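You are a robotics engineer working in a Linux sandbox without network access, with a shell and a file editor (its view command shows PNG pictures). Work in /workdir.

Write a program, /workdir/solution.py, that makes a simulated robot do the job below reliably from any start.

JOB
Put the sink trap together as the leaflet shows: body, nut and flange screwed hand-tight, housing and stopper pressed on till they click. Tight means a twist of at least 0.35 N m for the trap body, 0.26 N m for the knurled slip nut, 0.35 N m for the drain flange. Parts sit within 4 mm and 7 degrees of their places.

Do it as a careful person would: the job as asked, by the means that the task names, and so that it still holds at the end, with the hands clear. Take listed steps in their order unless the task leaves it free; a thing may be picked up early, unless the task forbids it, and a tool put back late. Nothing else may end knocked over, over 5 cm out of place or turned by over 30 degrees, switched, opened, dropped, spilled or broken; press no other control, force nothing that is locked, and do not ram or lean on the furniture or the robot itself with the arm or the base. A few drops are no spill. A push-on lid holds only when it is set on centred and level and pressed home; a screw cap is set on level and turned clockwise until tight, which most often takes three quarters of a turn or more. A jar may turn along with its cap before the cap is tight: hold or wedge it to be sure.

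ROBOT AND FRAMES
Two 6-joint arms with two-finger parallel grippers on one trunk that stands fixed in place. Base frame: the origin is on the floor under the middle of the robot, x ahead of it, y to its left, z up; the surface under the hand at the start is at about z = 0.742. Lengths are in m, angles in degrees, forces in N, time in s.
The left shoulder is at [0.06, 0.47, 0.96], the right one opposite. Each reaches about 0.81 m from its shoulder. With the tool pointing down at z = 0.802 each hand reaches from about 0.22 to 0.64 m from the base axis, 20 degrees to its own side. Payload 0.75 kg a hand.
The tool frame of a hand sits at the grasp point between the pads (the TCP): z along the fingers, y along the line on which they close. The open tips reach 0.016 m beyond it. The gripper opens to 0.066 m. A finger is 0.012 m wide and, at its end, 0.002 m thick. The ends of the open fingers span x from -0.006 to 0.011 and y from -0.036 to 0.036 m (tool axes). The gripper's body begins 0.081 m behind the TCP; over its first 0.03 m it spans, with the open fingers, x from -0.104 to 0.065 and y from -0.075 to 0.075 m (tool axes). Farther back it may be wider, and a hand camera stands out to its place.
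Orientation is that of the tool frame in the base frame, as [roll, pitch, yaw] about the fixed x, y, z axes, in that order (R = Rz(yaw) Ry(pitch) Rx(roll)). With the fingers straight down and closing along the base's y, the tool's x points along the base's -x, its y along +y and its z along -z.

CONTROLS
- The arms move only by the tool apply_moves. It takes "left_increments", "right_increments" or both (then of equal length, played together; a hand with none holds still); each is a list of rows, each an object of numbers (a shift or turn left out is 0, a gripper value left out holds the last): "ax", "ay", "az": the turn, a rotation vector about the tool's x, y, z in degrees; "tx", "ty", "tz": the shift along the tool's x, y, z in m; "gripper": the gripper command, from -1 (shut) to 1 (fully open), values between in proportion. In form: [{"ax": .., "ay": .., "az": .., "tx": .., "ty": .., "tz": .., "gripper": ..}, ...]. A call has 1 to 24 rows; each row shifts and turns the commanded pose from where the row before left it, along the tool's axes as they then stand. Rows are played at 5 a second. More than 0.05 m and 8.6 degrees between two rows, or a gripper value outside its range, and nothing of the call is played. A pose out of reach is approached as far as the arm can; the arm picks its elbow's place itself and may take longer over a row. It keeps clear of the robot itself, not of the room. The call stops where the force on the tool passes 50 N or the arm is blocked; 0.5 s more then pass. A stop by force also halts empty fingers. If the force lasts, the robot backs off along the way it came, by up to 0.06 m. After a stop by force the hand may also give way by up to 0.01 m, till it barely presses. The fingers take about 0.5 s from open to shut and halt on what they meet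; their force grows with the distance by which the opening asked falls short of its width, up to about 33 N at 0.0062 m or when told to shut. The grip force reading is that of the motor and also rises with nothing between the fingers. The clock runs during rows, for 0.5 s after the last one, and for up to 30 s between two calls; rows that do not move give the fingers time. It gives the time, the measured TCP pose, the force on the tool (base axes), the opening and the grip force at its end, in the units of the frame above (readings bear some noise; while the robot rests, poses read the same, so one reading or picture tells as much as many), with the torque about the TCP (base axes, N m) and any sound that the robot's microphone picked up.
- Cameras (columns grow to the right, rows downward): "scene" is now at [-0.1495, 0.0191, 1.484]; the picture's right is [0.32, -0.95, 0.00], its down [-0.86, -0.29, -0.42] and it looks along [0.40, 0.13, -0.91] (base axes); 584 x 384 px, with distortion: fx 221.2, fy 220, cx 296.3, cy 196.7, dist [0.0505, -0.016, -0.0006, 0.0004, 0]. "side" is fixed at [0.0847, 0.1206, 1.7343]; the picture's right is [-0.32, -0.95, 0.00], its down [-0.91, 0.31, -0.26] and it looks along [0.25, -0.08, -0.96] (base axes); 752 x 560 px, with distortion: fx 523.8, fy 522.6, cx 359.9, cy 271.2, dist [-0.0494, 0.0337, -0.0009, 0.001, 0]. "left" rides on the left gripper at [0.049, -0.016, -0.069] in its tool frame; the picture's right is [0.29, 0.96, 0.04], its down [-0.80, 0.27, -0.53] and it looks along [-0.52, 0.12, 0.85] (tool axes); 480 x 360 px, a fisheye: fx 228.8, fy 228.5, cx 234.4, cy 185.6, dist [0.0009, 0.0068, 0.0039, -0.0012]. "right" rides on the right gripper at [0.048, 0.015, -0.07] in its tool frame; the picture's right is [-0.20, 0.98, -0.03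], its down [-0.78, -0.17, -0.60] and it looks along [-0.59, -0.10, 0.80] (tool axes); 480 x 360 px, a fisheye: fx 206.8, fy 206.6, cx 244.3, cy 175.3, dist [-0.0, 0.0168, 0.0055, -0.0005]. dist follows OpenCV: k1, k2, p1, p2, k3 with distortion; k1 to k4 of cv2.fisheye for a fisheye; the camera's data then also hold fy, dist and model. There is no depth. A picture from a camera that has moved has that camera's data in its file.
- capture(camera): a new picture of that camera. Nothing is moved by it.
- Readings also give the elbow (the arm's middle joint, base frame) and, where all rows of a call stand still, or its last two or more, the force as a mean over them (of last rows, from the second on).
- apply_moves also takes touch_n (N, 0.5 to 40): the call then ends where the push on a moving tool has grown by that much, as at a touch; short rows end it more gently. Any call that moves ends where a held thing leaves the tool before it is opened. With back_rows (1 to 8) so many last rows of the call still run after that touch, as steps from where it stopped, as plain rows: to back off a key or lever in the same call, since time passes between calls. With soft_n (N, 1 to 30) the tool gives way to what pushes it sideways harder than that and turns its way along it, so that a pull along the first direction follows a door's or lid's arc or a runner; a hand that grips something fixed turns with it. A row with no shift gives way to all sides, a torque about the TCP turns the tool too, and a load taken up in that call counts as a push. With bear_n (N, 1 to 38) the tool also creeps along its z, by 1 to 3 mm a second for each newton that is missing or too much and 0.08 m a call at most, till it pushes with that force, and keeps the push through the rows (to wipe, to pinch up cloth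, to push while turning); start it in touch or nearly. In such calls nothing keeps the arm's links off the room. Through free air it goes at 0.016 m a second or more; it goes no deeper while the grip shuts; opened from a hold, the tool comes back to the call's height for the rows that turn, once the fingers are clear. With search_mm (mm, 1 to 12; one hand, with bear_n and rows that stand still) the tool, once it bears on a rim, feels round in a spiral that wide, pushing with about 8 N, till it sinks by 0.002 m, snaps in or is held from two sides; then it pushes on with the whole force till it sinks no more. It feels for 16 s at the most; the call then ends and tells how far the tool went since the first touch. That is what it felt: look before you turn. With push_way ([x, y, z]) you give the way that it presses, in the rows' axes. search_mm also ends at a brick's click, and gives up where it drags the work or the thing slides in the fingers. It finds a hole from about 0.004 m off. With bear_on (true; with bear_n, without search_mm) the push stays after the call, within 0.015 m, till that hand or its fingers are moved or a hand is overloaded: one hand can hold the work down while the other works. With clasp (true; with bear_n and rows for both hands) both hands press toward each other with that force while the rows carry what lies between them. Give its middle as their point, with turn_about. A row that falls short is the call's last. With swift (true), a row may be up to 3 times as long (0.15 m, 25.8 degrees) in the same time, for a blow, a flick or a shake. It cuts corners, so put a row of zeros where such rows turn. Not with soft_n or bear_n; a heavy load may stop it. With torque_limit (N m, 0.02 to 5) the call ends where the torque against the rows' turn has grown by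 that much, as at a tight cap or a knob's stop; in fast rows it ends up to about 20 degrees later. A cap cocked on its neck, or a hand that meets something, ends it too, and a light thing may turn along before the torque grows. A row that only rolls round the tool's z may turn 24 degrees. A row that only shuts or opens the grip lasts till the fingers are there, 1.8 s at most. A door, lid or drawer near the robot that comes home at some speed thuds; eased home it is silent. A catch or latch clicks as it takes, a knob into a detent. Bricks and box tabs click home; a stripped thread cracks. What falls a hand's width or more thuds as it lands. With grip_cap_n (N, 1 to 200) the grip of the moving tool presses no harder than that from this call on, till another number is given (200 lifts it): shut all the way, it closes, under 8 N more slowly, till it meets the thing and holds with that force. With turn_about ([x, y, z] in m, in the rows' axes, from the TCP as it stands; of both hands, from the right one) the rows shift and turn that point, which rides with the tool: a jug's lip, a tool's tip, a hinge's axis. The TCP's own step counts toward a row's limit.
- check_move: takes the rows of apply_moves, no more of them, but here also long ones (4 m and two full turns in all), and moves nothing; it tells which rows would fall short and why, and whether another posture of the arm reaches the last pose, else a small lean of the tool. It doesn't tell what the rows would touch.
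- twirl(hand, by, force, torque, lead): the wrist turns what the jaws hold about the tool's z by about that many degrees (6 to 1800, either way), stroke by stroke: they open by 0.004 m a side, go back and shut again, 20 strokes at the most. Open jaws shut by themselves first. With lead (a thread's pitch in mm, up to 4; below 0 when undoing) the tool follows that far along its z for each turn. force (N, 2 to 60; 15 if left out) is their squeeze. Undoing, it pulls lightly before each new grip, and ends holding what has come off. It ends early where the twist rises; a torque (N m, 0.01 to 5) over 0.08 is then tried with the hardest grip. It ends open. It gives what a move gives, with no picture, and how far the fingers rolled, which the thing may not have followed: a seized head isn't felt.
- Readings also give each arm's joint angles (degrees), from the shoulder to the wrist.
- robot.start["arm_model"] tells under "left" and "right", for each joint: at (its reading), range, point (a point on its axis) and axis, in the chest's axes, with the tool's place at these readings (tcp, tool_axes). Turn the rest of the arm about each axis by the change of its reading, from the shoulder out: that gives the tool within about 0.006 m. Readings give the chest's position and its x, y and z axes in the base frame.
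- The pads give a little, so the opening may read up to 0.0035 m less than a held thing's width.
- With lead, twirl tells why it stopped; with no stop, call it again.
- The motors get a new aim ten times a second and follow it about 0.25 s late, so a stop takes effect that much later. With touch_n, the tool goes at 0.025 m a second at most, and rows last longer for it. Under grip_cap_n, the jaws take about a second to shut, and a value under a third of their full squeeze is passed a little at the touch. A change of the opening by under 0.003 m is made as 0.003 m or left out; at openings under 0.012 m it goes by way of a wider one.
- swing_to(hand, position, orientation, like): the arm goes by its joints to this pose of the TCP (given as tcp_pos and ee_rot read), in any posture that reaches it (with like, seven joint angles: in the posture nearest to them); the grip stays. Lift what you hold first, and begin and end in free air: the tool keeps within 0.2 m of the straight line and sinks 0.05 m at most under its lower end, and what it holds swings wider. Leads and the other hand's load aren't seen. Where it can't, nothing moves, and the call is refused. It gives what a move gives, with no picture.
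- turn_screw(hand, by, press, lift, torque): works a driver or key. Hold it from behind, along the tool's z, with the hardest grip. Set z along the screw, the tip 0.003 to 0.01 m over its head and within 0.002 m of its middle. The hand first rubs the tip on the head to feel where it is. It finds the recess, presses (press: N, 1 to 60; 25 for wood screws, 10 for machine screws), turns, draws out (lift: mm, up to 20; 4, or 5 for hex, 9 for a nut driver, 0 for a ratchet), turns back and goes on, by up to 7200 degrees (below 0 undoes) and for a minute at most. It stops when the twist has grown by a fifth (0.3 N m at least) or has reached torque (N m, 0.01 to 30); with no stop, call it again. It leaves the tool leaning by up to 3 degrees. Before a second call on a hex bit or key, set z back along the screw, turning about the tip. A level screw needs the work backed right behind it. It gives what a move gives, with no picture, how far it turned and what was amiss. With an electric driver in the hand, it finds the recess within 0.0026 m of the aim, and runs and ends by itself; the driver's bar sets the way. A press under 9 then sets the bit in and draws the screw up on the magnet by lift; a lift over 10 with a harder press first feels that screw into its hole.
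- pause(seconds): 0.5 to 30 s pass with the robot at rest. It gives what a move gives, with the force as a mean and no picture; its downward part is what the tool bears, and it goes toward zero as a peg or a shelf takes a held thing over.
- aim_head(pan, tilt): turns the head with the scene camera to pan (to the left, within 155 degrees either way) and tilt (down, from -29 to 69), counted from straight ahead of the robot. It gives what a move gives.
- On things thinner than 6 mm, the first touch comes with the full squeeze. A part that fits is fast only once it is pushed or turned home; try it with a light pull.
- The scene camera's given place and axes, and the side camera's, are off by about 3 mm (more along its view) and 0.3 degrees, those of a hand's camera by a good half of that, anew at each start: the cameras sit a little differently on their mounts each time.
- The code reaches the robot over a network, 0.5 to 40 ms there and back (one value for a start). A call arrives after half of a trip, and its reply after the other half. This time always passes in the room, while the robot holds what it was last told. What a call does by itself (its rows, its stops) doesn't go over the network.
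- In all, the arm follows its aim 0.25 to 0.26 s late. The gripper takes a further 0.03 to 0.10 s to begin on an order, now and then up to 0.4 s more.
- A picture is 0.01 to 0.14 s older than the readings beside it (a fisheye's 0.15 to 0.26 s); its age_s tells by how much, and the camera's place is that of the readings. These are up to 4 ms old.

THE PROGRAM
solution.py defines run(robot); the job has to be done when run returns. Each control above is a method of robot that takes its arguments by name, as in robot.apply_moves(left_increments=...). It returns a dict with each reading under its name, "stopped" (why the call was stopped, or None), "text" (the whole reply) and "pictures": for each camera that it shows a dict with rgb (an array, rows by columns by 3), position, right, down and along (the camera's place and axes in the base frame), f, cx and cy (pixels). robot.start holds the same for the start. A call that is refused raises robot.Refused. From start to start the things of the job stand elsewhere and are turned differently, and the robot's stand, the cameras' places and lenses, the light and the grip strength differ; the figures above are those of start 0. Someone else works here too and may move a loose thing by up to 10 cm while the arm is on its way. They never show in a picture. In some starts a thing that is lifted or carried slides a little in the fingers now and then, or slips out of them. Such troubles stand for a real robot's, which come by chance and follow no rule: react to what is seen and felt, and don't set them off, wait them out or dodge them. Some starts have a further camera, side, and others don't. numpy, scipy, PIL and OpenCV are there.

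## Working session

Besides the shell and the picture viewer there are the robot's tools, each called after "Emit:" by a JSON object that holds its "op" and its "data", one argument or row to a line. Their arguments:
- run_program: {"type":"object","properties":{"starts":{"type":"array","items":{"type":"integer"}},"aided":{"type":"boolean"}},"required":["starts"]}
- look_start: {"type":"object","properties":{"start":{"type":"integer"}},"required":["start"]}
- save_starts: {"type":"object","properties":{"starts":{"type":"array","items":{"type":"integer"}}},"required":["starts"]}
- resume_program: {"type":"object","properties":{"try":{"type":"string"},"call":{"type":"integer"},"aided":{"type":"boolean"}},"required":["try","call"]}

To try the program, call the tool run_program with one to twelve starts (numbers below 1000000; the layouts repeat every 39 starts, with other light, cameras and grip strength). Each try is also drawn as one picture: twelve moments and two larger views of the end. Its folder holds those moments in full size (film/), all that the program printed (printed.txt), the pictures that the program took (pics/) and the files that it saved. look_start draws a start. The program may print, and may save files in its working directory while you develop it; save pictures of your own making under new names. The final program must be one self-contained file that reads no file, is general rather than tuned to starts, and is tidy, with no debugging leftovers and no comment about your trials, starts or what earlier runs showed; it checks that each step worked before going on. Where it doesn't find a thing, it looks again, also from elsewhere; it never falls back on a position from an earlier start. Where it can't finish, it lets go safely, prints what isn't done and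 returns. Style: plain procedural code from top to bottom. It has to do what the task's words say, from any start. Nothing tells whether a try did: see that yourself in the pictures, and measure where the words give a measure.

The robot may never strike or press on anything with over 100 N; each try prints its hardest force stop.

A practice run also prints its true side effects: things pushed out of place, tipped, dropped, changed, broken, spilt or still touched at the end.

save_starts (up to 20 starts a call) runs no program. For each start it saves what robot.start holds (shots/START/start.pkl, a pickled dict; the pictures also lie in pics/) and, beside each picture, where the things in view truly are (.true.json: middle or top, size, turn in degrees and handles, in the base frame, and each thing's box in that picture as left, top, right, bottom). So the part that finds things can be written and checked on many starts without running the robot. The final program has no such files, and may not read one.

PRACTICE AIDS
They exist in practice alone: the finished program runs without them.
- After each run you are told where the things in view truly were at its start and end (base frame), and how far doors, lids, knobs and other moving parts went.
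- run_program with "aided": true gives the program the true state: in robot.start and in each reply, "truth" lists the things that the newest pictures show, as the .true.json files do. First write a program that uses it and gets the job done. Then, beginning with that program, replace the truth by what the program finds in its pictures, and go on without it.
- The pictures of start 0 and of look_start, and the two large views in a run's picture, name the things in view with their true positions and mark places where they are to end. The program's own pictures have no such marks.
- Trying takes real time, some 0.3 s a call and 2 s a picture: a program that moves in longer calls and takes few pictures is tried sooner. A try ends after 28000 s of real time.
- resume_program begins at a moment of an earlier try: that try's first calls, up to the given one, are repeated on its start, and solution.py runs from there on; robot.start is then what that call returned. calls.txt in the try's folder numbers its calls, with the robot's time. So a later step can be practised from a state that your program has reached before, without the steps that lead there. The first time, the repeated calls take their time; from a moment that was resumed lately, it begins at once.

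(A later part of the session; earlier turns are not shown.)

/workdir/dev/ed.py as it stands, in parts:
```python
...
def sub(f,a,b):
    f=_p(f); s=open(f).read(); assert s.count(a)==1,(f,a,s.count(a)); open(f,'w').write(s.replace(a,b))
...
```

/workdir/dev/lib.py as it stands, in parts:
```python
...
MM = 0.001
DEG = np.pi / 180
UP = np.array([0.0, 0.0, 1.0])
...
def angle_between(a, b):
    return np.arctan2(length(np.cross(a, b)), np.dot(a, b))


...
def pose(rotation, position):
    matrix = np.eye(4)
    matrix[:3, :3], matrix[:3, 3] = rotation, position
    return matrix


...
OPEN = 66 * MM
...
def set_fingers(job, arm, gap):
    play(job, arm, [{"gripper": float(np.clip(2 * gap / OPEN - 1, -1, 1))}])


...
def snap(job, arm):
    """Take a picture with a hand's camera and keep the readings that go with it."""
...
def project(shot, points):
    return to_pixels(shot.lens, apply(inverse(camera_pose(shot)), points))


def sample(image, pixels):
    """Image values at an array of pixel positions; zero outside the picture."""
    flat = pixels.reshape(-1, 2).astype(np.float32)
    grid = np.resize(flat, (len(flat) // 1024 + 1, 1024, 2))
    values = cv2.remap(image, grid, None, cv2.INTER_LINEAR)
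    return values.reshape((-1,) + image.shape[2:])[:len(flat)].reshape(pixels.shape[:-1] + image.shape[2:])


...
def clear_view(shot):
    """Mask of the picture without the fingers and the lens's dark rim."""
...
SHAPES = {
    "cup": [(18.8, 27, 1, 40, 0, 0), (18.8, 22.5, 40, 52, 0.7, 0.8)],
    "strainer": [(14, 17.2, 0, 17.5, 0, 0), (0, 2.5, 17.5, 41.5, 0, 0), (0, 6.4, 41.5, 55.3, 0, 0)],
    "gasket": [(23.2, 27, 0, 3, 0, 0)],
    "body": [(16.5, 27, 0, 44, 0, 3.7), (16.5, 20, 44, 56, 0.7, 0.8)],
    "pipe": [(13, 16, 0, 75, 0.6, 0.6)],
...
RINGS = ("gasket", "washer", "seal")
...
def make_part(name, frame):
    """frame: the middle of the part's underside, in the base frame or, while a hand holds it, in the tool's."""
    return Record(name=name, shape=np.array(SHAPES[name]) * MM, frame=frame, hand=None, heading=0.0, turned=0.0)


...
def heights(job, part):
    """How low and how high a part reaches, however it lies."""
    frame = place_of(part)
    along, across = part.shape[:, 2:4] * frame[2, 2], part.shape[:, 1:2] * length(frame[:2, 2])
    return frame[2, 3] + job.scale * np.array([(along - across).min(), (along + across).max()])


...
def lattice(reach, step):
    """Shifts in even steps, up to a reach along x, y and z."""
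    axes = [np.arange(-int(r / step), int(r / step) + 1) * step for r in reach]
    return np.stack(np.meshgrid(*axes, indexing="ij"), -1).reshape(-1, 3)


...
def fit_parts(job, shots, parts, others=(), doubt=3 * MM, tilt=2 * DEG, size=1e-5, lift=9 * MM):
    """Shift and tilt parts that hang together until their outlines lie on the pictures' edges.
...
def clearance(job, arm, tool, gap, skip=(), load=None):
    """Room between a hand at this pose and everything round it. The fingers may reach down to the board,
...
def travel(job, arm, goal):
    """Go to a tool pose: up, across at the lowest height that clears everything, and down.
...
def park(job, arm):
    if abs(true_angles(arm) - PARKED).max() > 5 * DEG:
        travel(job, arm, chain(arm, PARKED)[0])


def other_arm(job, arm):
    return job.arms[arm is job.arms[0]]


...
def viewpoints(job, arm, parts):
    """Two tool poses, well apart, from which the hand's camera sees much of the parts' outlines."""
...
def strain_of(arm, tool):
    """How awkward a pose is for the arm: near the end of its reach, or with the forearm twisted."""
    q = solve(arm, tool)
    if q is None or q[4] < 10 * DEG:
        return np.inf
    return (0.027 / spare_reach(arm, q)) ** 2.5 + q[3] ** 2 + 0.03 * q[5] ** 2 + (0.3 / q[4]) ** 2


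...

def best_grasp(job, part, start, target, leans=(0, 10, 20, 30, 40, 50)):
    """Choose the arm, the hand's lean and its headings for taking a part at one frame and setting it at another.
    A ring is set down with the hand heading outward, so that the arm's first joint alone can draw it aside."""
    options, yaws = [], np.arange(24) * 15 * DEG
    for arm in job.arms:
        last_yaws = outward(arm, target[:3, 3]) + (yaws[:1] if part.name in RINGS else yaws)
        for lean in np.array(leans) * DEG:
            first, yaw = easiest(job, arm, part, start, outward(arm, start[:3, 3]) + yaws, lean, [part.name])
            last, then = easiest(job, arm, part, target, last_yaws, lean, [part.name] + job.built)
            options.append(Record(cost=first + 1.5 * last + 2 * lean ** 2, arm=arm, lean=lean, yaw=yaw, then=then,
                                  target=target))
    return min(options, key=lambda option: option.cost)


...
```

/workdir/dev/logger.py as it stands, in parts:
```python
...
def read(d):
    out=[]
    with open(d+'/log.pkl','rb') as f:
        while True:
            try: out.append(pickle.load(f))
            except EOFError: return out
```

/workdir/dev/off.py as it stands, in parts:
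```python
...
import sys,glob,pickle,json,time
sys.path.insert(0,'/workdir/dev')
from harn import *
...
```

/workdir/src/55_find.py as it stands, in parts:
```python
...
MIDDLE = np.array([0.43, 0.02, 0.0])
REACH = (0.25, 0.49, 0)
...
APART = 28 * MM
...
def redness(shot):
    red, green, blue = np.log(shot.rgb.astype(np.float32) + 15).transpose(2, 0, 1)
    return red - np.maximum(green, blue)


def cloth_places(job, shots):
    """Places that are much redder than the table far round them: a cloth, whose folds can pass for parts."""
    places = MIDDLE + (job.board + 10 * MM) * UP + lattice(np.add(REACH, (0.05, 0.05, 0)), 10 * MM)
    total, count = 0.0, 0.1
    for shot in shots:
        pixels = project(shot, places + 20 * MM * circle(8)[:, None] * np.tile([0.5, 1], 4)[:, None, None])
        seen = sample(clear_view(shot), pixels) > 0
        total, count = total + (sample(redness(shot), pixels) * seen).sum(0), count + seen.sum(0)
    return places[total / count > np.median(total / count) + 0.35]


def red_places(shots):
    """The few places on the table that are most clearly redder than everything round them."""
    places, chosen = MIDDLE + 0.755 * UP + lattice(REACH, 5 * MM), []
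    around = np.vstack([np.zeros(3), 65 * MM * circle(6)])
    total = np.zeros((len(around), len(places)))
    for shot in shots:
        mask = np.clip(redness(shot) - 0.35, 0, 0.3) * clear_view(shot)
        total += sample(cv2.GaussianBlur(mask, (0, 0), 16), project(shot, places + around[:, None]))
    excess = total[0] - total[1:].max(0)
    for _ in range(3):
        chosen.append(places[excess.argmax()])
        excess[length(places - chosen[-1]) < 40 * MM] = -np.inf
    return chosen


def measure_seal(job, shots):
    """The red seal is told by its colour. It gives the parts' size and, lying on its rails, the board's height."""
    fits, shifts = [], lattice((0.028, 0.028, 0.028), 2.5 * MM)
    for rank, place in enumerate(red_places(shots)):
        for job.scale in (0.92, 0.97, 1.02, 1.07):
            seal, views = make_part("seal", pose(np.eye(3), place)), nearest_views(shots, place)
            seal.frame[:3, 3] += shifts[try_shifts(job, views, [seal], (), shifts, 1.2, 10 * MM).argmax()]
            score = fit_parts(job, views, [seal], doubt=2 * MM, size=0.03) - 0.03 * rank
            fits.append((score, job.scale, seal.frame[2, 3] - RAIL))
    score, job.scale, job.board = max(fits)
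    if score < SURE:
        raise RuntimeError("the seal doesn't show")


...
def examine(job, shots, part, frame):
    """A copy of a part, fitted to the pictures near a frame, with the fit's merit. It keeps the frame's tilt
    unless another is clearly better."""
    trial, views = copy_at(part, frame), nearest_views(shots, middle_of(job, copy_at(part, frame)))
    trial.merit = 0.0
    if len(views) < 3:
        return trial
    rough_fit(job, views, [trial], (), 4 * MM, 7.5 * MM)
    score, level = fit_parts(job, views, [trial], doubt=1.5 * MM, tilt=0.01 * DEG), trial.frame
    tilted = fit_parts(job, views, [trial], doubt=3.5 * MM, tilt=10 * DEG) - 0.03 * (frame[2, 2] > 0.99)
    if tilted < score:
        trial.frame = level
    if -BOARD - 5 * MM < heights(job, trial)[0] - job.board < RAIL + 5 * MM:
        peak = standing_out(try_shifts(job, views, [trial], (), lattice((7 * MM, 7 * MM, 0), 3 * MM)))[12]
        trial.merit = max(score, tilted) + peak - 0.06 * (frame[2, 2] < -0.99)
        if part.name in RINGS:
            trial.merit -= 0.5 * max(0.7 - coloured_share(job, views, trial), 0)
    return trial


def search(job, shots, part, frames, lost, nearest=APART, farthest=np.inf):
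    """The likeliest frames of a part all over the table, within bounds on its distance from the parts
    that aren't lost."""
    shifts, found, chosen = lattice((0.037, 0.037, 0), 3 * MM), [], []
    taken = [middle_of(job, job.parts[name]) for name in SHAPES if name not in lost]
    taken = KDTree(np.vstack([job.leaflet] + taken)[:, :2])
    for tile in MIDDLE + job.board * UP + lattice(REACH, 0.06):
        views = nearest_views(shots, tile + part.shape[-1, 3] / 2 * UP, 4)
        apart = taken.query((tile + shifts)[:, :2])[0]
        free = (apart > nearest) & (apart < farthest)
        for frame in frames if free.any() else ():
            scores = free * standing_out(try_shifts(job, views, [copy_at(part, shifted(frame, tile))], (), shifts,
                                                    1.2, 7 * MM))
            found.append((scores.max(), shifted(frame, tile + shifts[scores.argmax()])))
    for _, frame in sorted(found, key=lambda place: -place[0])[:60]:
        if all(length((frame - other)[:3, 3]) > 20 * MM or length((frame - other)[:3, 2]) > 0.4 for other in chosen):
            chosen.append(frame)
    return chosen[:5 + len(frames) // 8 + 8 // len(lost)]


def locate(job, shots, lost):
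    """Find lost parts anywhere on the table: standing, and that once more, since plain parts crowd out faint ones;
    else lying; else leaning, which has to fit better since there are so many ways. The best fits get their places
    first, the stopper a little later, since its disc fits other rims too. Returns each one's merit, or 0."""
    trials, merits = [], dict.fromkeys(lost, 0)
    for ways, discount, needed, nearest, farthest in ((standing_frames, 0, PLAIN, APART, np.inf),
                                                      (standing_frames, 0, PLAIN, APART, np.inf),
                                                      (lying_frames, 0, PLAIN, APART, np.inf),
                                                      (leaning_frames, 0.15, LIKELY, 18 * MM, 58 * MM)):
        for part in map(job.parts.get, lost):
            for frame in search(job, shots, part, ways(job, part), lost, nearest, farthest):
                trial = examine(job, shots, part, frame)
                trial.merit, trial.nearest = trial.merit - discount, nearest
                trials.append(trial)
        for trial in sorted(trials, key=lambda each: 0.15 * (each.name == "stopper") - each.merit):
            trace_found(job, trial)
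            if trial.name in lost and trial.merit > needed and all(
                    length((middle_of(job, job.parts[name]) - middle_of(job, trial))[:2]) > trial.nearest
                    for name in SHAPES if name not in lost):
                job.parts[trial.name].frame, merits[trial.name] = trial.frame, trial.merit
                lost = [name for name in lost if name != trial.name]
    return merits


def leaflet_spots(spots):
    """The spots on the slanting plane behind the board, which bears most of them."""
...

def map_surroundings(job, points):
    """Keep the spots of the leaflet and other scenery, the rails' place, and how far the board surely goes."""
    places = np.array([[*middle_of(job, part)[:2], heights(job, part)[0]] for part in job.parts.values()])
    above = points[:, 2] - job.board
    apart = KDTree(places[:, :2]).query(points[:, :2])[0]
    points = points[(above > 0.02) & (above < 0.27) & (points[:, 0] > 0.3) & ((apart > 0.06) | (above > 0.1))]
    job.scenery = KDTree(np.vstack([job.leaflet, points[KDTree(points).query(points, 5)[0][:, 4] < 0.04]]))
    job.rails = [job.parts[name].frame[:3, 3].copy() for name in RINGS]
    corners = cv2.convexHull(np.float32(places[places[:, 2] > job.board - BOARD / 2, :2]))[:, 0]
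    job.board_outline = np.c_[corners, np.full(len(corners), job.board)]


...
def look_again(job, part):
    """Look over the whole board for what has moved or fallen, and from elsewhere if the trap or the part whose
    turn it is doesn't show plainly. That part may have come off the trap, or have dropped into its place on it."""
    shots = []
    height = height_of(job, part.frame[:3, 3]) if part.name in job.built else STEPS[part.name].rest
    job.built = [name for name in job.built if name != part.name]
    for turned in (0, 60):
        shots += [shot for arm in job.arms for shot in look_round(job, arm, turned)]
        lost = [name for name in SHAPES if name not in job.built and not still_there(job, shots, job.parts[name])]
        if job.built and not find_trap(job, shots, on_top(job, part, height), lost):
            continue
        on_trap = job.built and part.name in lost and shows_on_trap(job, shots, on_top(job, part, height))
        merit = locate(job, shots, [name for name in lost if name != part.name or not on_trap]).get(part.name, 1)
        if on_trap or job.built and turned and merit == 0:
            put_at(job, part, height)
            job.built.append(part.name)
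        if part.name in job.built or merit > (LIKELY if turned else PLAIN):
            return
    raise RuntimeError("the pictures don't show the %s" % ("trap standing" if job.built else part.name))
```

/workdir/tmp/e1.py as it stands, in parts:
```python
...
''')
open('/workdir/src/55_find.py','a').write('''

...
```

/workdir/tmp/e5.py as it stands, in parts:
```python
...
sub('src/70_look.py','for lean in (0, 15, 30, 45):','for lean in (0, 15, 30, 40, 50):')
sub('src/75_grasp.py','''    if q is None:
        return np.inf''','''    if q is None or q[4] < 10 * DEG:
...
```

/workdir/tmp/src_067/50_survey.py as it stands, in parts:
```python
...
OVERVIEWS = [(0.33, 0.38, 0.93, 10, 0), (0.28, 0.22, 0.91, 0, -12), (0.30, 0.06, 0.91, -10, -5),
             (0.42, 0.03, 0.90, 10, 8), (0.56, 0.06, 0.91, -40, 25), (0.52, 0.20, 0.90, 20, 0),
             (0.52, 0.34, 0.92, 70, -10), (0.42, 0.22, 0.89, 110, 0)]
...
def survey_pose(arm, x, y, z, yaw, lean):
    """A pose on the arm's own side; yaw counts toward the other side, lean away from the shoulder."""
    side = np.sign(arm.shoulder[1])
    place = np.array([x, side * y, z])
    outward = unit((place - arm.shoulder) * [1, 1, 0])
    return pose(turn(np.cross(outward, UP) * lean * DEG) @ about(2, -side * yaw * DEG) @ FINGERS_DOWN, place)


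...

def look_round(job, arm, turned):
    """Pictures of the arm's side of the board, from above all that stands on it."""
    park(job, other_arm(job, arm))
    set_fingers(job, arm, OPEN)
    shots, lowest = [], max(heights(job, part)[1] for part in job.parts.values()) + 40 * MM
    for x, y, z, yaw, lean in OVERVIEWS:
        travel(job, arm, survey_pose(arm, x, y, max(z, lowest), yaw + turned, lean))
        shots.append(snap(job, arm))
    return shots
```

View /workdir/tmp/m.png

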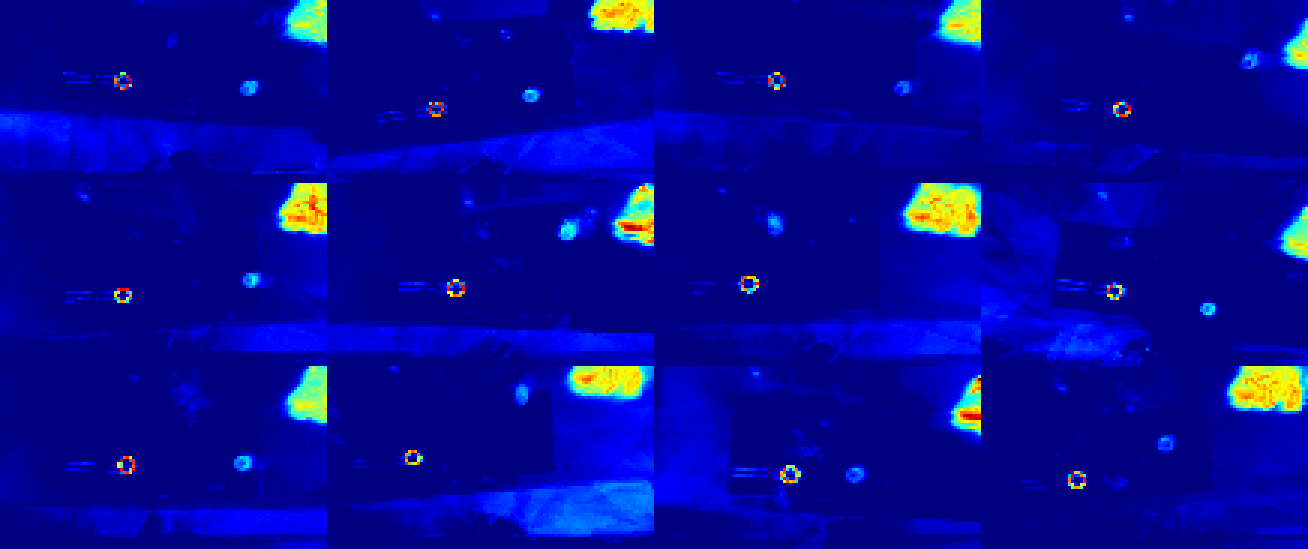

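```bash
cd /workdir && cat > tmp/e.py <<'EOF'
import sys
sys.path.insert(0,'/workdir/dev')
from ed import *
s=open('/workdir/src/55_find.py').read()
a=s.index('def cloth_places'); b=s.index('def red_places')
s=s[:a]+s[b:]
s=s.replace('''def map_surroundings(job, points):''','''def cloth_spots(job, shots):
    """Spots in broad patches that are much redder than the table: a cloth, whose folds can pass for parts."""
    spots = MIDDLE + (job.board + 10 * MM) * UP + lattice(1.2 * np.array(REACH), 10 * MM)
    seen = [sample(clear_view(shot), project(shot, spots)) + 1e-6 for shot in shots]
    tint = np.average([sample(redness(shot), project(shot, spots)) for shot in shots], 0, seen)
    red = np.uint8(tint > np.median(tint) + 0.3).reshape(len(np.unique(spots[:, 0])), -1)
    return spots[cv2.morphologyEx(red, cv2.MORPH_OPEN, np.ones((5, 5))).ravel() > 0]


def map_surroundings(job, points):''')
s=s.replace('job.leaflet','job.clutter')
open('/workdir/src/55_find.py','w').write(s)
sub('55_find','''    job.clutter = leaflet_spots(spots)
    measure_seal(job, shots)
    job.parts = {name: make_part(name, pose(np.eye(3), MIDDLE + job.board * UP)) for name in SHAPES}
''','''    measure_seal(job, shots)
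    job.clutter = np.vstack([leaflet_spots(spots), cloth_spots(job, shots)])
    job.scenery = KDTree(job.clutter)
    job.parts = {name: make_part(name, pose(np.eye(3), MIDDLE + job.board * UP)) for name in SHAPES}
    for arm in job.arms:
        shots += pictures_from(job, arm, far_views(job, arm))
        park(job, arm)
''')
sub('55_find','''    trial.merit = 0.0
''','''    trial.merit, trial.nearest = 0.0, APART
''')
sub('55_find','''    tilted = fit_parts(job, views, [trial], doubt=3.5 * MM, tilt=10 * DEG) - 0.03 * (frame[2, 2] > 0.99)
''','''    handicap = (0.03 if part.name in RINGS else 0.09) * (abs(frame[2, 2]) > 0.99)
    tilted = fit_parts(job, views, [trial], doubt=3.5 * MM, tilt=10 * DEG) - handicap
''')
sub('55_find','''    trials, merits = [], dict.fromkeys(lost, 0)
''','''    trials = [examine(job, shots, part, part.frame) for part in map(job.parts.get, lost)]
    merits = dict.fromkeys(lost, 0)
''')
s=open('/workdir/src/50_survey.py').read()
s=s[:s.index('def look_round')]+'''def pictures_from(job, arm, views):
    shots = []
    for view in views:
        travel(job, arm, view)
        shots.append(snap(job, arm))
    return shots


def far_views(job, arm):
    """Poses that look straight down on the board's far edge, from as far out as the arm and the leaflet allow."""
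    views = []
    for y in (0.03, 0.2):
        poses = [survey_pose(arm, x, y, z, 185, 35) for x in np.arange(0.66, 0.45, -0.01) for z in (0.89, 0.93, 0.97)]
        views += [view for view in poses if job.scenery.query(view[:3, 3])[0] > 0.12 and strain_of(arm, view) < 3
                  and clearance(job, arm, view, OPEN) > 25 * MM][:1]
    return views


def look_round(job, arm, turned):
    """Pictures of the arm's side of the board, from above all that stands on it."""
    park(job, other_arm(job, arm))
    set_fingers(job, arm, OPEN)
    lowest = max(heights(job, part)[1] for part in job.parts.values()) + 40 * MM
    views = [survey_pose(arm, x, y, max(z, lowest), yaw + turned, lean) for x, y, z, yaw, lean in OVERVIEWS]
    return pictures_from(job, arm, views + far_views(job, arm))
'''
open('/workdir/src/50_survey.py','w').write(s)
sub('70_look','''    shots = []
    for view in viewpoints(job, arm, parts):
        travel(job, arm, view)
        shots.append(snap(job, arm))
    return shots
''','''    return pictures_from(job, arm, viewpoints(job, arm, parts))
''')
sub('75_grasp','leans=(0, 10, 20, 30, 40, 50)):','leans=range(0, 70, 10)):')
EOF
python3 tmp/e.py && cat > tmp/t7.py <<'EOF'


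_locate=locate
def locate(job, shots, lost):
    m=_locate(job, shots, lost)
    print(len(shots),*['%s %.2f'%(k[:3],v) for k,v in sorted(m.items(),key=lambda x:x[1])[:4]],'tilts',{n:round(angle_between(p.frame[:3,2],UP)/DEG) for n,p in job.parts.items() if p.frame[2,2]<.999})
    return m
def build_all(job, names):
    return []
EOF
./build.sh tmp/t7.py; grep -n "leaflet" dev/harness.py dev/off.py | head -3
```

```text
(no output)
```

Emit:
{"op": "run_program", "data": {
  "starts": [29,33,68,72,31],
  "aided": true
}}

```text
start 29: the program ran to its end; ended at 179 s after 109 calls; force stops 0; side effects: none; picture: runs/072_start29/film.png
truly, at the start (base frame, m): trap cup middle [0.573, 0.0, 0.773], turned -164.0 degrees; hair strainer middle [0.54, 0.23, 0.775], turned -117.0 degrees; black gasket middle [0.482, 0.33, 0.758], turned 86.0 degrees; inlet pipe middle [0.477, 0.028, 0.784], turned -120.0 degrees; blue slip washer middle [0.476, 0.24, 0.76], turned 85.0 degrees; red basin seal middle [0.468, 0.153, 0.76], turned -102.0 degrees; trap body middle [0.622, -0.283, 0.775], turned -5.0 degrees; knurled slip nut middle [0.672, -0.107, 0.757], turned 32.0 degrees; brass drain housing middle [0.44, -0.258, 0.767], turned 59.0 degrees; drain flange middle [0.39, -0.074, 0.759], turned -7.0 degrees; pop-up stopper middle [0.52, -0.109, 0.762], turned -160.0 degrees; plumbing board middle [0.53, 0.032, 0.75], turned -94.0 degrees
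truly, at the end (base frame, m): trap cup middle [0.573, 0.0, 0.773], turned -164.0 degrees; hair strainer middle [0.54, 0.23, 0.775], turned -117.0 degrees; black gasket middle [0.482, 0.33, 0.758], turned 86.0 degrees; inlet pipe middle [0.477, 0.028, 0.784], turned -120.0 degrees; blue slip washer middle [0.476, 0.24, 0.76], turned 85.0 degrees; red basin seal middle [0.468, 0.153, 0.76], turned -102.0 degrees; trap body middle [0.622, -0.283, 0.775], turned -5.0 degrees; knurled slip nut middle [0.672, -0.107, 0.757], turned 32.0 degrees; brass drain housing middle [0.44, -0.258, 0.767], turned 59.0 degrees; drain flange middle [0.39, -0.074, 0.759], turned -7.0 degrees; pop-up stopper middle [0.52, -0.109, 0.762], turned -160.0 degrees; coral towel middle [0.68, -0.514, 0.764], its own corners [[0.647, -0.399, 0.749], [0.601, -0.504, 0.749], [0.573, -0.621, 0.75], [0.677, -0.42, 0.785]], 29% lying open
32 nut 0.66 bod 0.66 sto 0.76 cup 0.82 tilts {'nut': 14}
off [-1.77  1.71 -0.34] worst 3.8 scale 0.950 checkpoint 103
The trap is put together.

start 33: the program ran to its end; ended at 183 s after 109 calls; force stops 0; side effects: none; picture: runs/072_start33/film.png
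truly, at the start (base frame, m): trap cup middle [0.467, 0.058, 0.768], turned -155.0 degrees; hair strainer middle [0.444, 0.177, 0.77], turned 110.0 degrees; black gasket middle [0.342, 0.371, 0.752], turned -81.0 degrees; inlet pipe middle [0.311, 0.163, 0.778], turned 171.0 degrees; blue slip washer middle [0.354, 0.281, 0.754], turned 98.0 degrees; red basin seal middle [0.368, 0.196, 0.754], turned -77.0 degrees; trap body middle [0.554, 0.089, 0.77], turned -130.0 degrees; knurled slip nut middle [0.352, -0.015, 0.752], turned 56.0 degrees; brass drain housing middle [0.411, -0.114, 0.762], turned 121.0 degrees; drain flange middle [0.614, -0.032, 0.752], turned 93.0 degrees; pop-up stopper middle [0.545, -0.247, 0.756], turned -67.0 degrees; plumbing board middle [0.448, 0.086, 0.745], turned -82.0 degrees
truly, at the end (base frame, m): trap cup middle [0.467, 0.058, 0.768], turned -155.0 degrees; hair strainer middle [0.444, 0.177, 0.77], turned 110.0 degrees; black gasket middle [0.342, 0.371, 0.752], turned -81.0 degrees; inlet pipe middle [0.311, 0.163, 0.778], turned 171.0 degrees; blue slip washer middle [0.354, 0.281, 0.754], turned 98.0 degrees; red basin seal middle [0.368, 0.196, 0.754], turned -77.0 degrees; trap body middle [0.554, 0.089, 0.77], turned -130.0 degrees; knurled slip nut middle [0.352, -0.015, 0.752], turned 56.0 degrees; brass drain housing middle [0.411, -0.114, 0.762], turned 121.0 degrees; drain flange middle [0.614, -0.032, 0.752], turned 93.0 degrees; pop-up stopper middle [0.545, -0.247, 0.756], turned -67.0 degrees; coral towel middle [0.704, -0.432, 0.76], its own corners [[0.651, -0.324, 0.744], [0.625, -0.436, 0.745], [0.619, -0.557, 0.746], [0.685, -0.34, 0.781]], 29% lying open
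32 fla 0.50 bod 0.72 pip 0.84 was 0.87 tilts {'flange': 14}
off [ 4.21  4.46  1.45] worst 3.2 scale 0.931 checkpoint 103
The trap is put together.

start 68: the program ran to its end; ended at 180 s after 109 calls; force stops 0; side effects: none; picture: runs/072_start68/film.png
truly, at the start (base frame, m): trap cup middle [0.573, 0.0, 0.773], turned -164.0 degrees; hair strainer middle [0.54, 0.23, 0.775], turned -117.0 degrees; black gasket middle [0.482, 0.33, 0.758], turned 86.0 degrees; inlet pipe middle [0.477, 0.028, 0.784], turned -120.0 degrees; blue slip washer middle [0.476, 0.24, 0.76], turned 85.0 degrees; red basin seal middle [0.468, 0.153, 0.76], turned -102.0 degrees; trap body middle [0.622, -0.283, 0.775], turned -5.0 degrees; knurled slip nut middle [0.672, -0.107, 0.757], turned 32.0 degrees; brass drain housing middle [0.44, -0.258, 0.767], turned 59.0 degrees; drain flange middle [0.39, -0.074, 0.759], turned -7.0 degrees; pop-up stopper middle [0.52, -0.109, 0.762], turned -160.0 degrees; plumbing board middle [0.53, 0.032, 0.75], turned -94.0 degrees
truly, at the end (base frame, m): trap cup middle [0.573, 0.0, 0.773], turned -164.0 degrees; hair strainer middle [0.54, 0.23, 0.775], turned -117.0 degrees; black gasket middle [0.482, 0.33, 0.758], turned 86.0 degrees; inlet pipe middle [0.477, 0.028, 0.784], turned -120.0 degrees; blue slip washer middle [0.476, 0.24, 0.76], turned 85.0 degrees; red basin seal middle [0.468, 0.153, 0.76], turned -102.0 degrees; trap body middle [0.622, -0.283, 0.775], turned -5.0 degrees; knurled slip nut middle [0.672, -0.107, 0.757], turned 32.0 degrees; brass drain housing middle [0.44, -0.258, 0.767], turned 59.0 degrees; drain flange middle [0.39, -0.074, 0.759], turned -7.0 degrees; pop-up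 stopper middle [0.52, -0.109, 0.762], turned -160.0 degrees; coral towel middle [0.68, -0.514, 0.764], its own corners [[0.647, -0.399, 0.749], [0.601, -0.504, 0.749], [0.573, -0.621, 0.75], [0.677, -0.42, 0.785]], 29% lying open
32 bod 0.60 nut 0.73 cup 0.77 gas 0.79 tilts {'nut': 14}
off [-1.46  2.17 -0.52] worst 3.6 scale 0.954 checkpoint 103
The trap is put together.

start 72: the program ran to its end; ended at 179 s after 109 calls; force stops 0; side effects: none; picture: runs/072_start72/film.png
truly, at the start (base frame, m): trap cup middle [0.467, 0.058, 0.768], turned -155.0 degrees; hair strainer middle [0.444, 0.177, 0.77], turned 110.0 degrees; black gasket middle [0.342, 0.371, 0.752], turned -81.0 degrees; inlet pipe middle [0.311, 0.163, 0.778], turned 171.0 degrees; blue slip washer middle [0.354, 0.281, 0.754], turned 98.0 degrees; red basin seal middle [0.368, 0.196, 0.754], turned -77.0 degrees; trap body middle [0.554, 0.089, 0.77], turned -130.0 degrees; knurled slip nut middle [0.352, -0.015, 0.752], turned 56.0 degrees; brass drain housing middle [0.411, -0.114, 0.762], turned 121.0 degrees; drain flange middle [0.62, -0.032, 0.751], turned 94.0 degrees; pop-up stopper middle [0.545, -0.247, 0.756], turned -67.0 degrees; plumbing board middle [0.448, 0.086, 0.745], turned -82.0 degrees
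truly, at the end (base frame, m): trap cup middle [0.467, 0.058, 0.768], turned -155.0 degrees; hair strainer middle [0.444, 0.177, 0.77], turned 110.0 degrees; black gasket middle [0.342, 0.371, 0.752], turned -81.0 degrees; inlet pipe middle [0.311, 0.163, 0.778], turned 171.0 degrees; blue slip washer middle [0.354, 0.281, 0.754], turned 98.0 degrees; red basin seal middle [0.368, 0.196, 0.754], turned -77.0 degrees; trap body middle [0.554, 0.089, 0.77], turned -130.0 degrees; knurled slip nut middle [0.352, -0.015, 0.752], turned 56.0 degrees; brass drain housing middle [0.411, -0.114, 0.762], turned 121.0 degrees; drain flange middle [0.62, -0.032, 0.751], turned 94.0 degrees; pop-up stopper middle [0.545, -0.247, 0.756], turned -67.0 degrees; coral towel middle [0.704, -0.432, 0.76], its own corners [[0.651, -0.324, 0.744], [0.625, -0.436, 0.745], [0.619, -0.557, 0.746], [0.685, -0.34, 0.781]], 29% lying open
32 bod 0.64 pip 0.66 cup 0.75 gas 0.75 tilts {'flange': 15}
off [ 4.43  4.50  1.17] worst 3.1 scale 0.938 checkpoint 103
The trap is put together.

start 31: the program ran to its end; ended at 176 s after 109 calls; force stops 0; side effects: none; picture: runs/072_start31/film.png
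truly, at the start (base frame, m): trap cup middle [0.367, -0.051, 0.772], turned 103.0 degrees; hair strainer middle [0.477, 0.237, 0.774], turned -135.0 degrees; black gasket middle [0.35, 0.253, 0.754], turned -92.0 degrees; inlet pipe middle [0.332, 0.03, 0.784], turned 149.0 degrees; blue slip washer middle [0.342, 0.164, 0.756], turned -113.0 degrees; red basin seal middle [0.341, 0.086, 0.756], turned 86.0 degrees; trap body middle [0.479, -0.132, 0.774], turned -6.0 degrees; knurled slip nut middle [0.514, -0.28, 0.755], turned 118.0 degrees; brass drain housing middle [0.334, -0.16, 0.765], turned 39.0 degrees; drain flange middle [0.319, -0.234, 0.756], turned 141.0 degrees; pop-up stopper middle [0.319, -0.339, 0.759], turned -121.0 degrees; plumbing board middle [0.399, -0.038, 0.746], turned -94.0 degrees; sink trap leaflet middle [0.661, 0.03, 0.872], turned -94.0 degrees
truly, at the end (base frame, m): trap cup middle [0.367, -0.051, 0.772], turned 103.0 degrees; hair strainer middle [0.477, 0.237, 0.774], turned -135.0 degrees; black gasket middle [0.35, 0.253, 0.754], turned -92.0 degrees; inlet pipe middle [0.332, 0.03, 0.784], turned 149.0 degrees; blue slip washer middle [0.342, 0.164, 0.756], turned -113.0 degrees; red basin seal middle [0.341, 0.086, 0.756], turned 86.0 degrees; trap body middle [0.479, -0.132, 0.774], turned -6.0 degrees; knurled slip nut middle [0.514, -0.28, 0.755], turned 118.0 degrees; brass drain housing middle [0.334, -0.16, 0.765], turned 39.0 degrees; drain flange middle [0.319, -0.234, 0.756], turned 141.0 degrees; pop-up stopper middle [0.319, -0.339, 0.759], turned -121.0 degrees; coral towel middle [0.55, -0.585, 0.761], its own corners [[0.517, -0.469, 0.746], [0.471, -0.574, 0.746], [0.443, -0.692, 0.747], [0.548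, -0.491, 0.782]], 29% lying open
32 sto 0.76 bod 0.79 pip 0.83 cup 0.85 tilts {}
off [ 0.52 -1.13  1.86] worst 1.5 scale 1.034 checkpoint 103
The trap is put together.
```

```bash
cd /workdir && ls runs | tail -12 && cat tmp/q2.py && cat tmp/t7.py && wc -l src/*
```

```text
069_start37
069_start38
070_start29
071_start29
071_start33
071_start36
071_start68
072_start29
072_start31
072_start33
072_start68
072_start72
from off import *
k=sys.argv[1]; a,b=int(sys.argv[2]),int(sys.argv[3]); names=sys.argv[4:]
for n,name,kw,r in read(rundir(k)):
    if a<=n<=b and 'left_tcp_pos' in r:
        h=[x for x in('left','right') if x+'_increments' in kw or kw.get('camera')==x or kw.get('hand')==x]; h=h[0] if h else 'left'
        rows=kw.get(h+'_increments',[])
        T={t['name']:t for t in r.get('truth') or []}
        print(n,name[:5],h[0],len(rows),'t%.1f'%r['t'],np.array(r[h+'_tcp_pos'])*1000,'gap',r[h+'_finger_gap'],'gf',r[h+'_gripper_force'],'F',r[h+'_wrist_force'],r.get('heard') or '',*[(x,(np.array(T[LONG[x]]['centre'])*1000).round().astype(int).tolist(),T[LONG[x]].get('tilt'),T[LONG[x]]['yaw']) for x in names if LONG[x] in T])


_locate=locate
def locate(job, shots, lost):
    m=_locate(job, shots, lost)
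    print(len(shots),*['%s %.2f'%(k[:3],v) for k,v in sorted(m.items(),key=lambda x:x[1])[:4]],'tilts',{n:round(angle_between(p.frame[:3,2],UP)/DEG) for n,p in job.parts.items() if p.frame[2,2]<.999})
    return m
def build_all(job, names):
    return []
    13 src/00_head.py
    73 src/10_math.py
   208 src/20_arm.py
    50 src/30_cam.py
   155 src/35_calib.py
   230 src/40_parts.py
    58 src/50_survey.py
   287 src/55_find.py
   193 src/60_moves.py
   156 src/70_look.py
   210 src/75_grasp.py
   437 src/80_build.py
    56 src/90_run.py
  2126 total
```

```bash
cd /workdir && cat src/75_grasp*
```

```text
# ---------------------------------------------------------------- taking parts

# Height of the fingertips above the underside of a part that is carried, in mm at the nominal size.
GRIP_AT = dict(cup=22, strainer=43, gasket=0, body=45.5, pipe=55, washer=1.5, nut=3, housing=19, seal=2,
               flange=13, stopper=16)


def grip_width(job, part, level=None):
    """How wide a part is between fingers whose tips are at a level."""
    if part.name in RINGS:
        return (part.shape[0, 1] - part.shape[0, 0]) * job.scale
    return 2 * job.scale * part.shape[part.shape[:, 3] > (level or GRIP_AT[part.name]) * MM, 1].max()


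def grip_opening(job, part, level=None):
    return min(grip_width(job, part, level) + 14 * MM, OPEN)


def grip_pose(job, arm, part, frame, yaw, lean):
    """Tool pose that takes a part, lying at this frame, round its middle or, if a ring, by its wall.
    The lean counts from the part's axis."""
    rotation = turn_onto(UP, frame[:3, 2]) @ leaning(yaw, lean)
    level = GRIP_AT[part.name] * MM * job.scale + 4 * MM * abs(np.sin(lean))
    if part.name in RINGS:
        wall = np.sign(arm.mount[1, 3]) * part.shape[0, :2].mean() * job.scale
        return pose(rotation, apply(frame, level * UP) - rotation @ (TIP + [0, wall, 0]))
    point = apply(frame, min(level, (part.shape[-1, 3] - 7.2 * MM) * job.scale) * UP)
    deeper = min(np.interp(abs(lean) / DEG, (40, 80), (0, 7)) * MM, grip_width(job, part) / 4)
    return pose(rotation, point - rotation @ (TIP + [(8 * MM - deeper) * np.sin(lean) - 1 * MM, 0, -deeper]))


def strain_of(arm, tool):
    """How awkward a pose is for the arm: near the end of its reach, or with the forearm twisted."""
    q = solve(arm, tool)
    if q is None or q[4] < 10 * DEG:
        return np.inf
    return (0.027 / spare_reach(arm, q)) ** 2.5 + q[3] ** 2 + 0.03 * q[5] ** 2 + (0.3 / q[4]) ** 2


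def easiest(job, arm, part, frame, yaws, lean, skip):
    """The cost and the heading of the grip that the arm takes most easily and with most room.
    Neither finger may reach below the part, and both are best at the same height."""
    best, gap, options = (np.inf, 0), grip_opening(job, part), []
    for yaw in yaws:
        tool = grip_pose(job, arm, part, frame, yaw, lean)
        if apply(tool, TIP)[2] - abs(tool[2, 1]) * gap / 2 > heights(job, copy_at(part, frame))[0] - 1 * MM:
            strain = max(strain_of(arm, tool), strain_of(arm, shifted(tool, 30 * MM * UP)))
            options.append((strain + 60 * tool[2, 1] ** 2, yaw, tool))
    for strain, yaw, tool in sorted(options):
        if strain >= best[0]:
            break
        room = min(clearance(job, arm, shifted(tool, z * UP), gap, skip) for z in (0, 30 * MM))
        if room > -5 * MM:
            best = min(best, (strain + (19 * MM / (room + 7 * MM)) ** 4, yaw))
    return best


def best_grasp(job, part, start, target, leans=range(0, 70, 10)):
    """Choose the arm, the hand's lean and its headings for taking a part at one frame and setting it at another.
    A ring is set down with the hand heading outward, so that the arm's first joint alone can draw it aside."""
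    options, yaws = [], np.arange(24) * 15 * DEG
    for arm in job.arms:
        last_yaws = outward(arm, target[:3, 3]) + (yaws[:1] if part.name in RINGS else yaws)
        for lean in np.array(leans) * DEG:
            first, yaw = easiest(job, arm, part, start, outward(arm, start[:3, 3]) + yaws, lean, [part.name])
            last, then = easiest(job, arm, part, target, last_yaws, lean, [part.name] + job.built)
            options.append(Record(cost=first + 1.5 * last + 2 * lean ** 2, arm=arm, lean=lean, yaw=yaw, then=then,
                                  target=target))
    return min(options, key=lambda option: option.cost)


def grips(job, arm, part, level=None):
    width = grip_width(job, part, level)
    return max(width - 4.5 * MM, 0.4 * MM) < arm.gap < width + 2.5 * MM


def shut_on(job, arm, part, level=None):
    """Grip a part. Fingertips that meet the body's shoulder in place of its neck try again a little higher."""
    set_fingers(job, arm, 0)
    for _ in range(2):
        if part.name == "body" and arm.gap > grip_width(job, part, level) + 2.5 * MM:
            set_fingers(job, arm, grip_opening(job, part, level))
            rise(job, arm, 2.5 * MM)
            set_fingers(job, arm, 0)
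    trace(job, arm, "shut", grip_width(job, part, level))
    if not grips(job, arm, part, level):
        raise RuntimeError("the fingers didn't shut on the %s" % part.name)


def see_closely(job, arm, part):
    """Find a loose part from just above or, failing that, from two sides."""
    frame, above = part.frame, tool_pose(arm)
    if refit(job, [snap(job, arm)], [part], wide=8 * MM, high=5 * MM) < FOUND:
        part.frame = frame
        if refit(job, two_views(job, arm, [part]), [part], wide=8 * MM, high=5 * MM) < FOUND:
            raise RuntimeError("the %s doesn't show where it was" % part.name)
        travel(job, arm, above)


def take(job, part, grasp):
    """Look at a part from just above, pick it up and see how it sits in the fingers."""
    if np.isinf(grasp.cost):
        raise RuntimeError("no hand can take the %s to its place" % part.name)
    arm = grasp.arm
    trace(job, arm, "===== take " + part.name + " " + arm.name, grasp.lean / DEG, grasp.yaw / DEG, grasp.then / DEG, grasp.cost)
    park(job, other_arm(job, arm))
    goal = grip_pose(job, arm, part, part.frame, grasp.yaw, grasp.lean)
    above = (heights(job, part)[1] - apply(goal, TIP)[2] + 2 * MM + 6 * MM * abs(goal[2, 0])) * UP
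    set_fingers(job, arm, max(grip_opening(job, part), 40 * MM))
    travel(job, arm, shifted(goal, above + run_up(arm, goal)))
    see_closely(job, arm, part)
    goal = grip_pose(job, arm, part, part.frame, grasp.yaw, grasp.lean)
    set_fingers(job, arm, grip_opening(job, part))
    line_up(job, arm, shifted(goal, above), 2 * MM)
    left = feed(job, arm, goal)
    if left > (7 if part.name == "body" else 4) * MM:
        raise RuntimeError("the fingers didn't get round the %s" % part.name)
    if left > 1 * MM and part.name == "body":
        rise(job, arm, 2.5 * MM)  # off its shoulder
    shut_on(job, arm, part)
    arm.came_from = Record(target=part.frame, then=grasp.yaw)
    part.frame, part.hand, arm.holds = inverse(tool_pose(arm)) @ part.frame, arm, part
    rise(job, arm, 25 * MM)
    check_load(job, arm, [snap(job, arm)])


def let_go(job, arm):
    part = arm.holds
    part.frame, part.hand, arm.holds = place_of(part), None, None
    set_fingers(job, arm, 13 * MM if part.name in RINGS else grip_opening(job, part))


def carry_pose(arm, target, yaw):
    """Tool pose that brings the held part to a target frame, with the hand toward a heading."""
    frame, rotation = arm.holds.frame, leaning(yaw, 0)
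    rotation = turn_onto(UP, target[:3, 2]) @ turn_onto(rotation @ frame[:3, 2], UP) @ rotation
    return pose(rotation, target[:3, 3] - rotation @ frame[:3, 3])


def set_down(job, arm, plan):
    """Lower the held part to the plan's target until it is felt to rest, and let it go."""
    part, goal = arm.holds, carry_pose(arm, plan.target, plan.then)
    travel(job, arm, shifted(goal, 8 * MM * UP + run_up(arm, goal)))
    see_load(job, arm, [snap(job, arm)])
    goal = carry_pose(arm, plan.target, plan.then)
    line_up(job, arm, shifted(goal, 6 * MM * UP), 5 * MM)
    feed(job, arm, shifted(goal, -10 * MM * UP), 2)
    let_go(job, arm)
    part.frame = pose(plan.target[:3, :3], [*part.frame[:2, 3], plan.target[2, 3]])
    rise(job, arm, heights(job, part)[1] - apply(tool_pose(arm), TIP)[2] + 20 * MM)


def board_places(job, part):
    """Free places on the board, and a cost for those with little room or near the outermost parts."""
    places = job.board_outline.mean(0) + lattice((0.2, 0.3, 0), 5 * MM)
    inside = np.array([cv2.pointPolygonTest(np.float32(job.board_outline[:, :2]), p[:2], True) for p in places])
    taken = job.rails + [middle_of(job, other) for other in job.parts.values() if other is not part]
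    room = np.min([length((places - spot)[:, :2]) for spot in taken], 0)
    good = (inside > 0) & (room > 62 * MM)
    return places[good], (6 * MM / (inside[good] + 2 * MM)) ** 2 + (30 * MM / (room[good] - 58 * MM)) ** 2


def move_cup(job):
    """Stand the cup where one hand can work on the trap from straight above and the other reaches it too."""
    cup = job.parts["cup"]
    places, cost = board_places(job, cup)
    reach = np.array([length((places - arm.shoulder)[:, :2]) for arm in job.arms])
    for span, limit, ease in zip(np.sort(reach, 0), (0.555, 0.75), (0.025, 0.08)):
        cost += (ease / np.maximum(limit - span, 1e-4)) ** 2
    best = np.argmin(cost + np.maximum(0.36 - places[:, 0], 0) / 0.02)
    job.worker = job.arms[reach[:, best].argmin()]
    grasp = best_grasp(job, cup, cup.frame, pose(np.eye(3), places[best]))
    take(job, cup, grasp)
    set_down(job, grasp.arm, grasp)
    job.built = ["cup"]


def plan_turn_over(job, part):
    """A move that stands a fallen part up or, where no hand can, lays it so that one can next time."""
    places, cost = board_places(job, part)
    cost += (length(places - middle_of(job, part)) / 0.2) ** 2 + ((places[:, 0] - 0.36) / 0.06) ** 2
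    if job.built:
        cost += (0.15 / length((places - on_axis(job, 0))[:, :2])) ** 4
    upright, *others = [shifted(frame, places[cost.argmin()]) for frame in resting_frames(job, part)]
    direct = best_grasp(job, part, part.frame, upright, range(0, 90, 10))
    if direct.cost < 15:
        return direct
    frames = [frame for frame in others if frame[2, 2] > -0.3][::2]
    later = [best_grasp(job, part, frame, upright, (30, 50, 70)).cost for frame in frames]
    best, least = direct, direct.cost
    for rank, k in enumerate(np.argsort(later)):
        if rank >= 5 and least < 30:
            break
        first = best_grasp(job, part, part.frame, frames[k], (-140, -130, -120, -90, -60, 60, 90, 120, 130, 140))
        if first.cost + later[k] < least:
            best, least = first, first.cost + later[k]
    return best


def stand_up(job, part):
    for _ in range(4):
        if part.name in RINGS or angle_between(part.frame[:3, 2], UP) < 25 * DEG:
            return
        grasp = plan_turn_over(job, part)
        take(job, part, grasp)
        set_down(job, grasp.arm, grasp)
        look_again(job, part)
    raise RuntimeError("the %s can't be stood up" % part.name)
```

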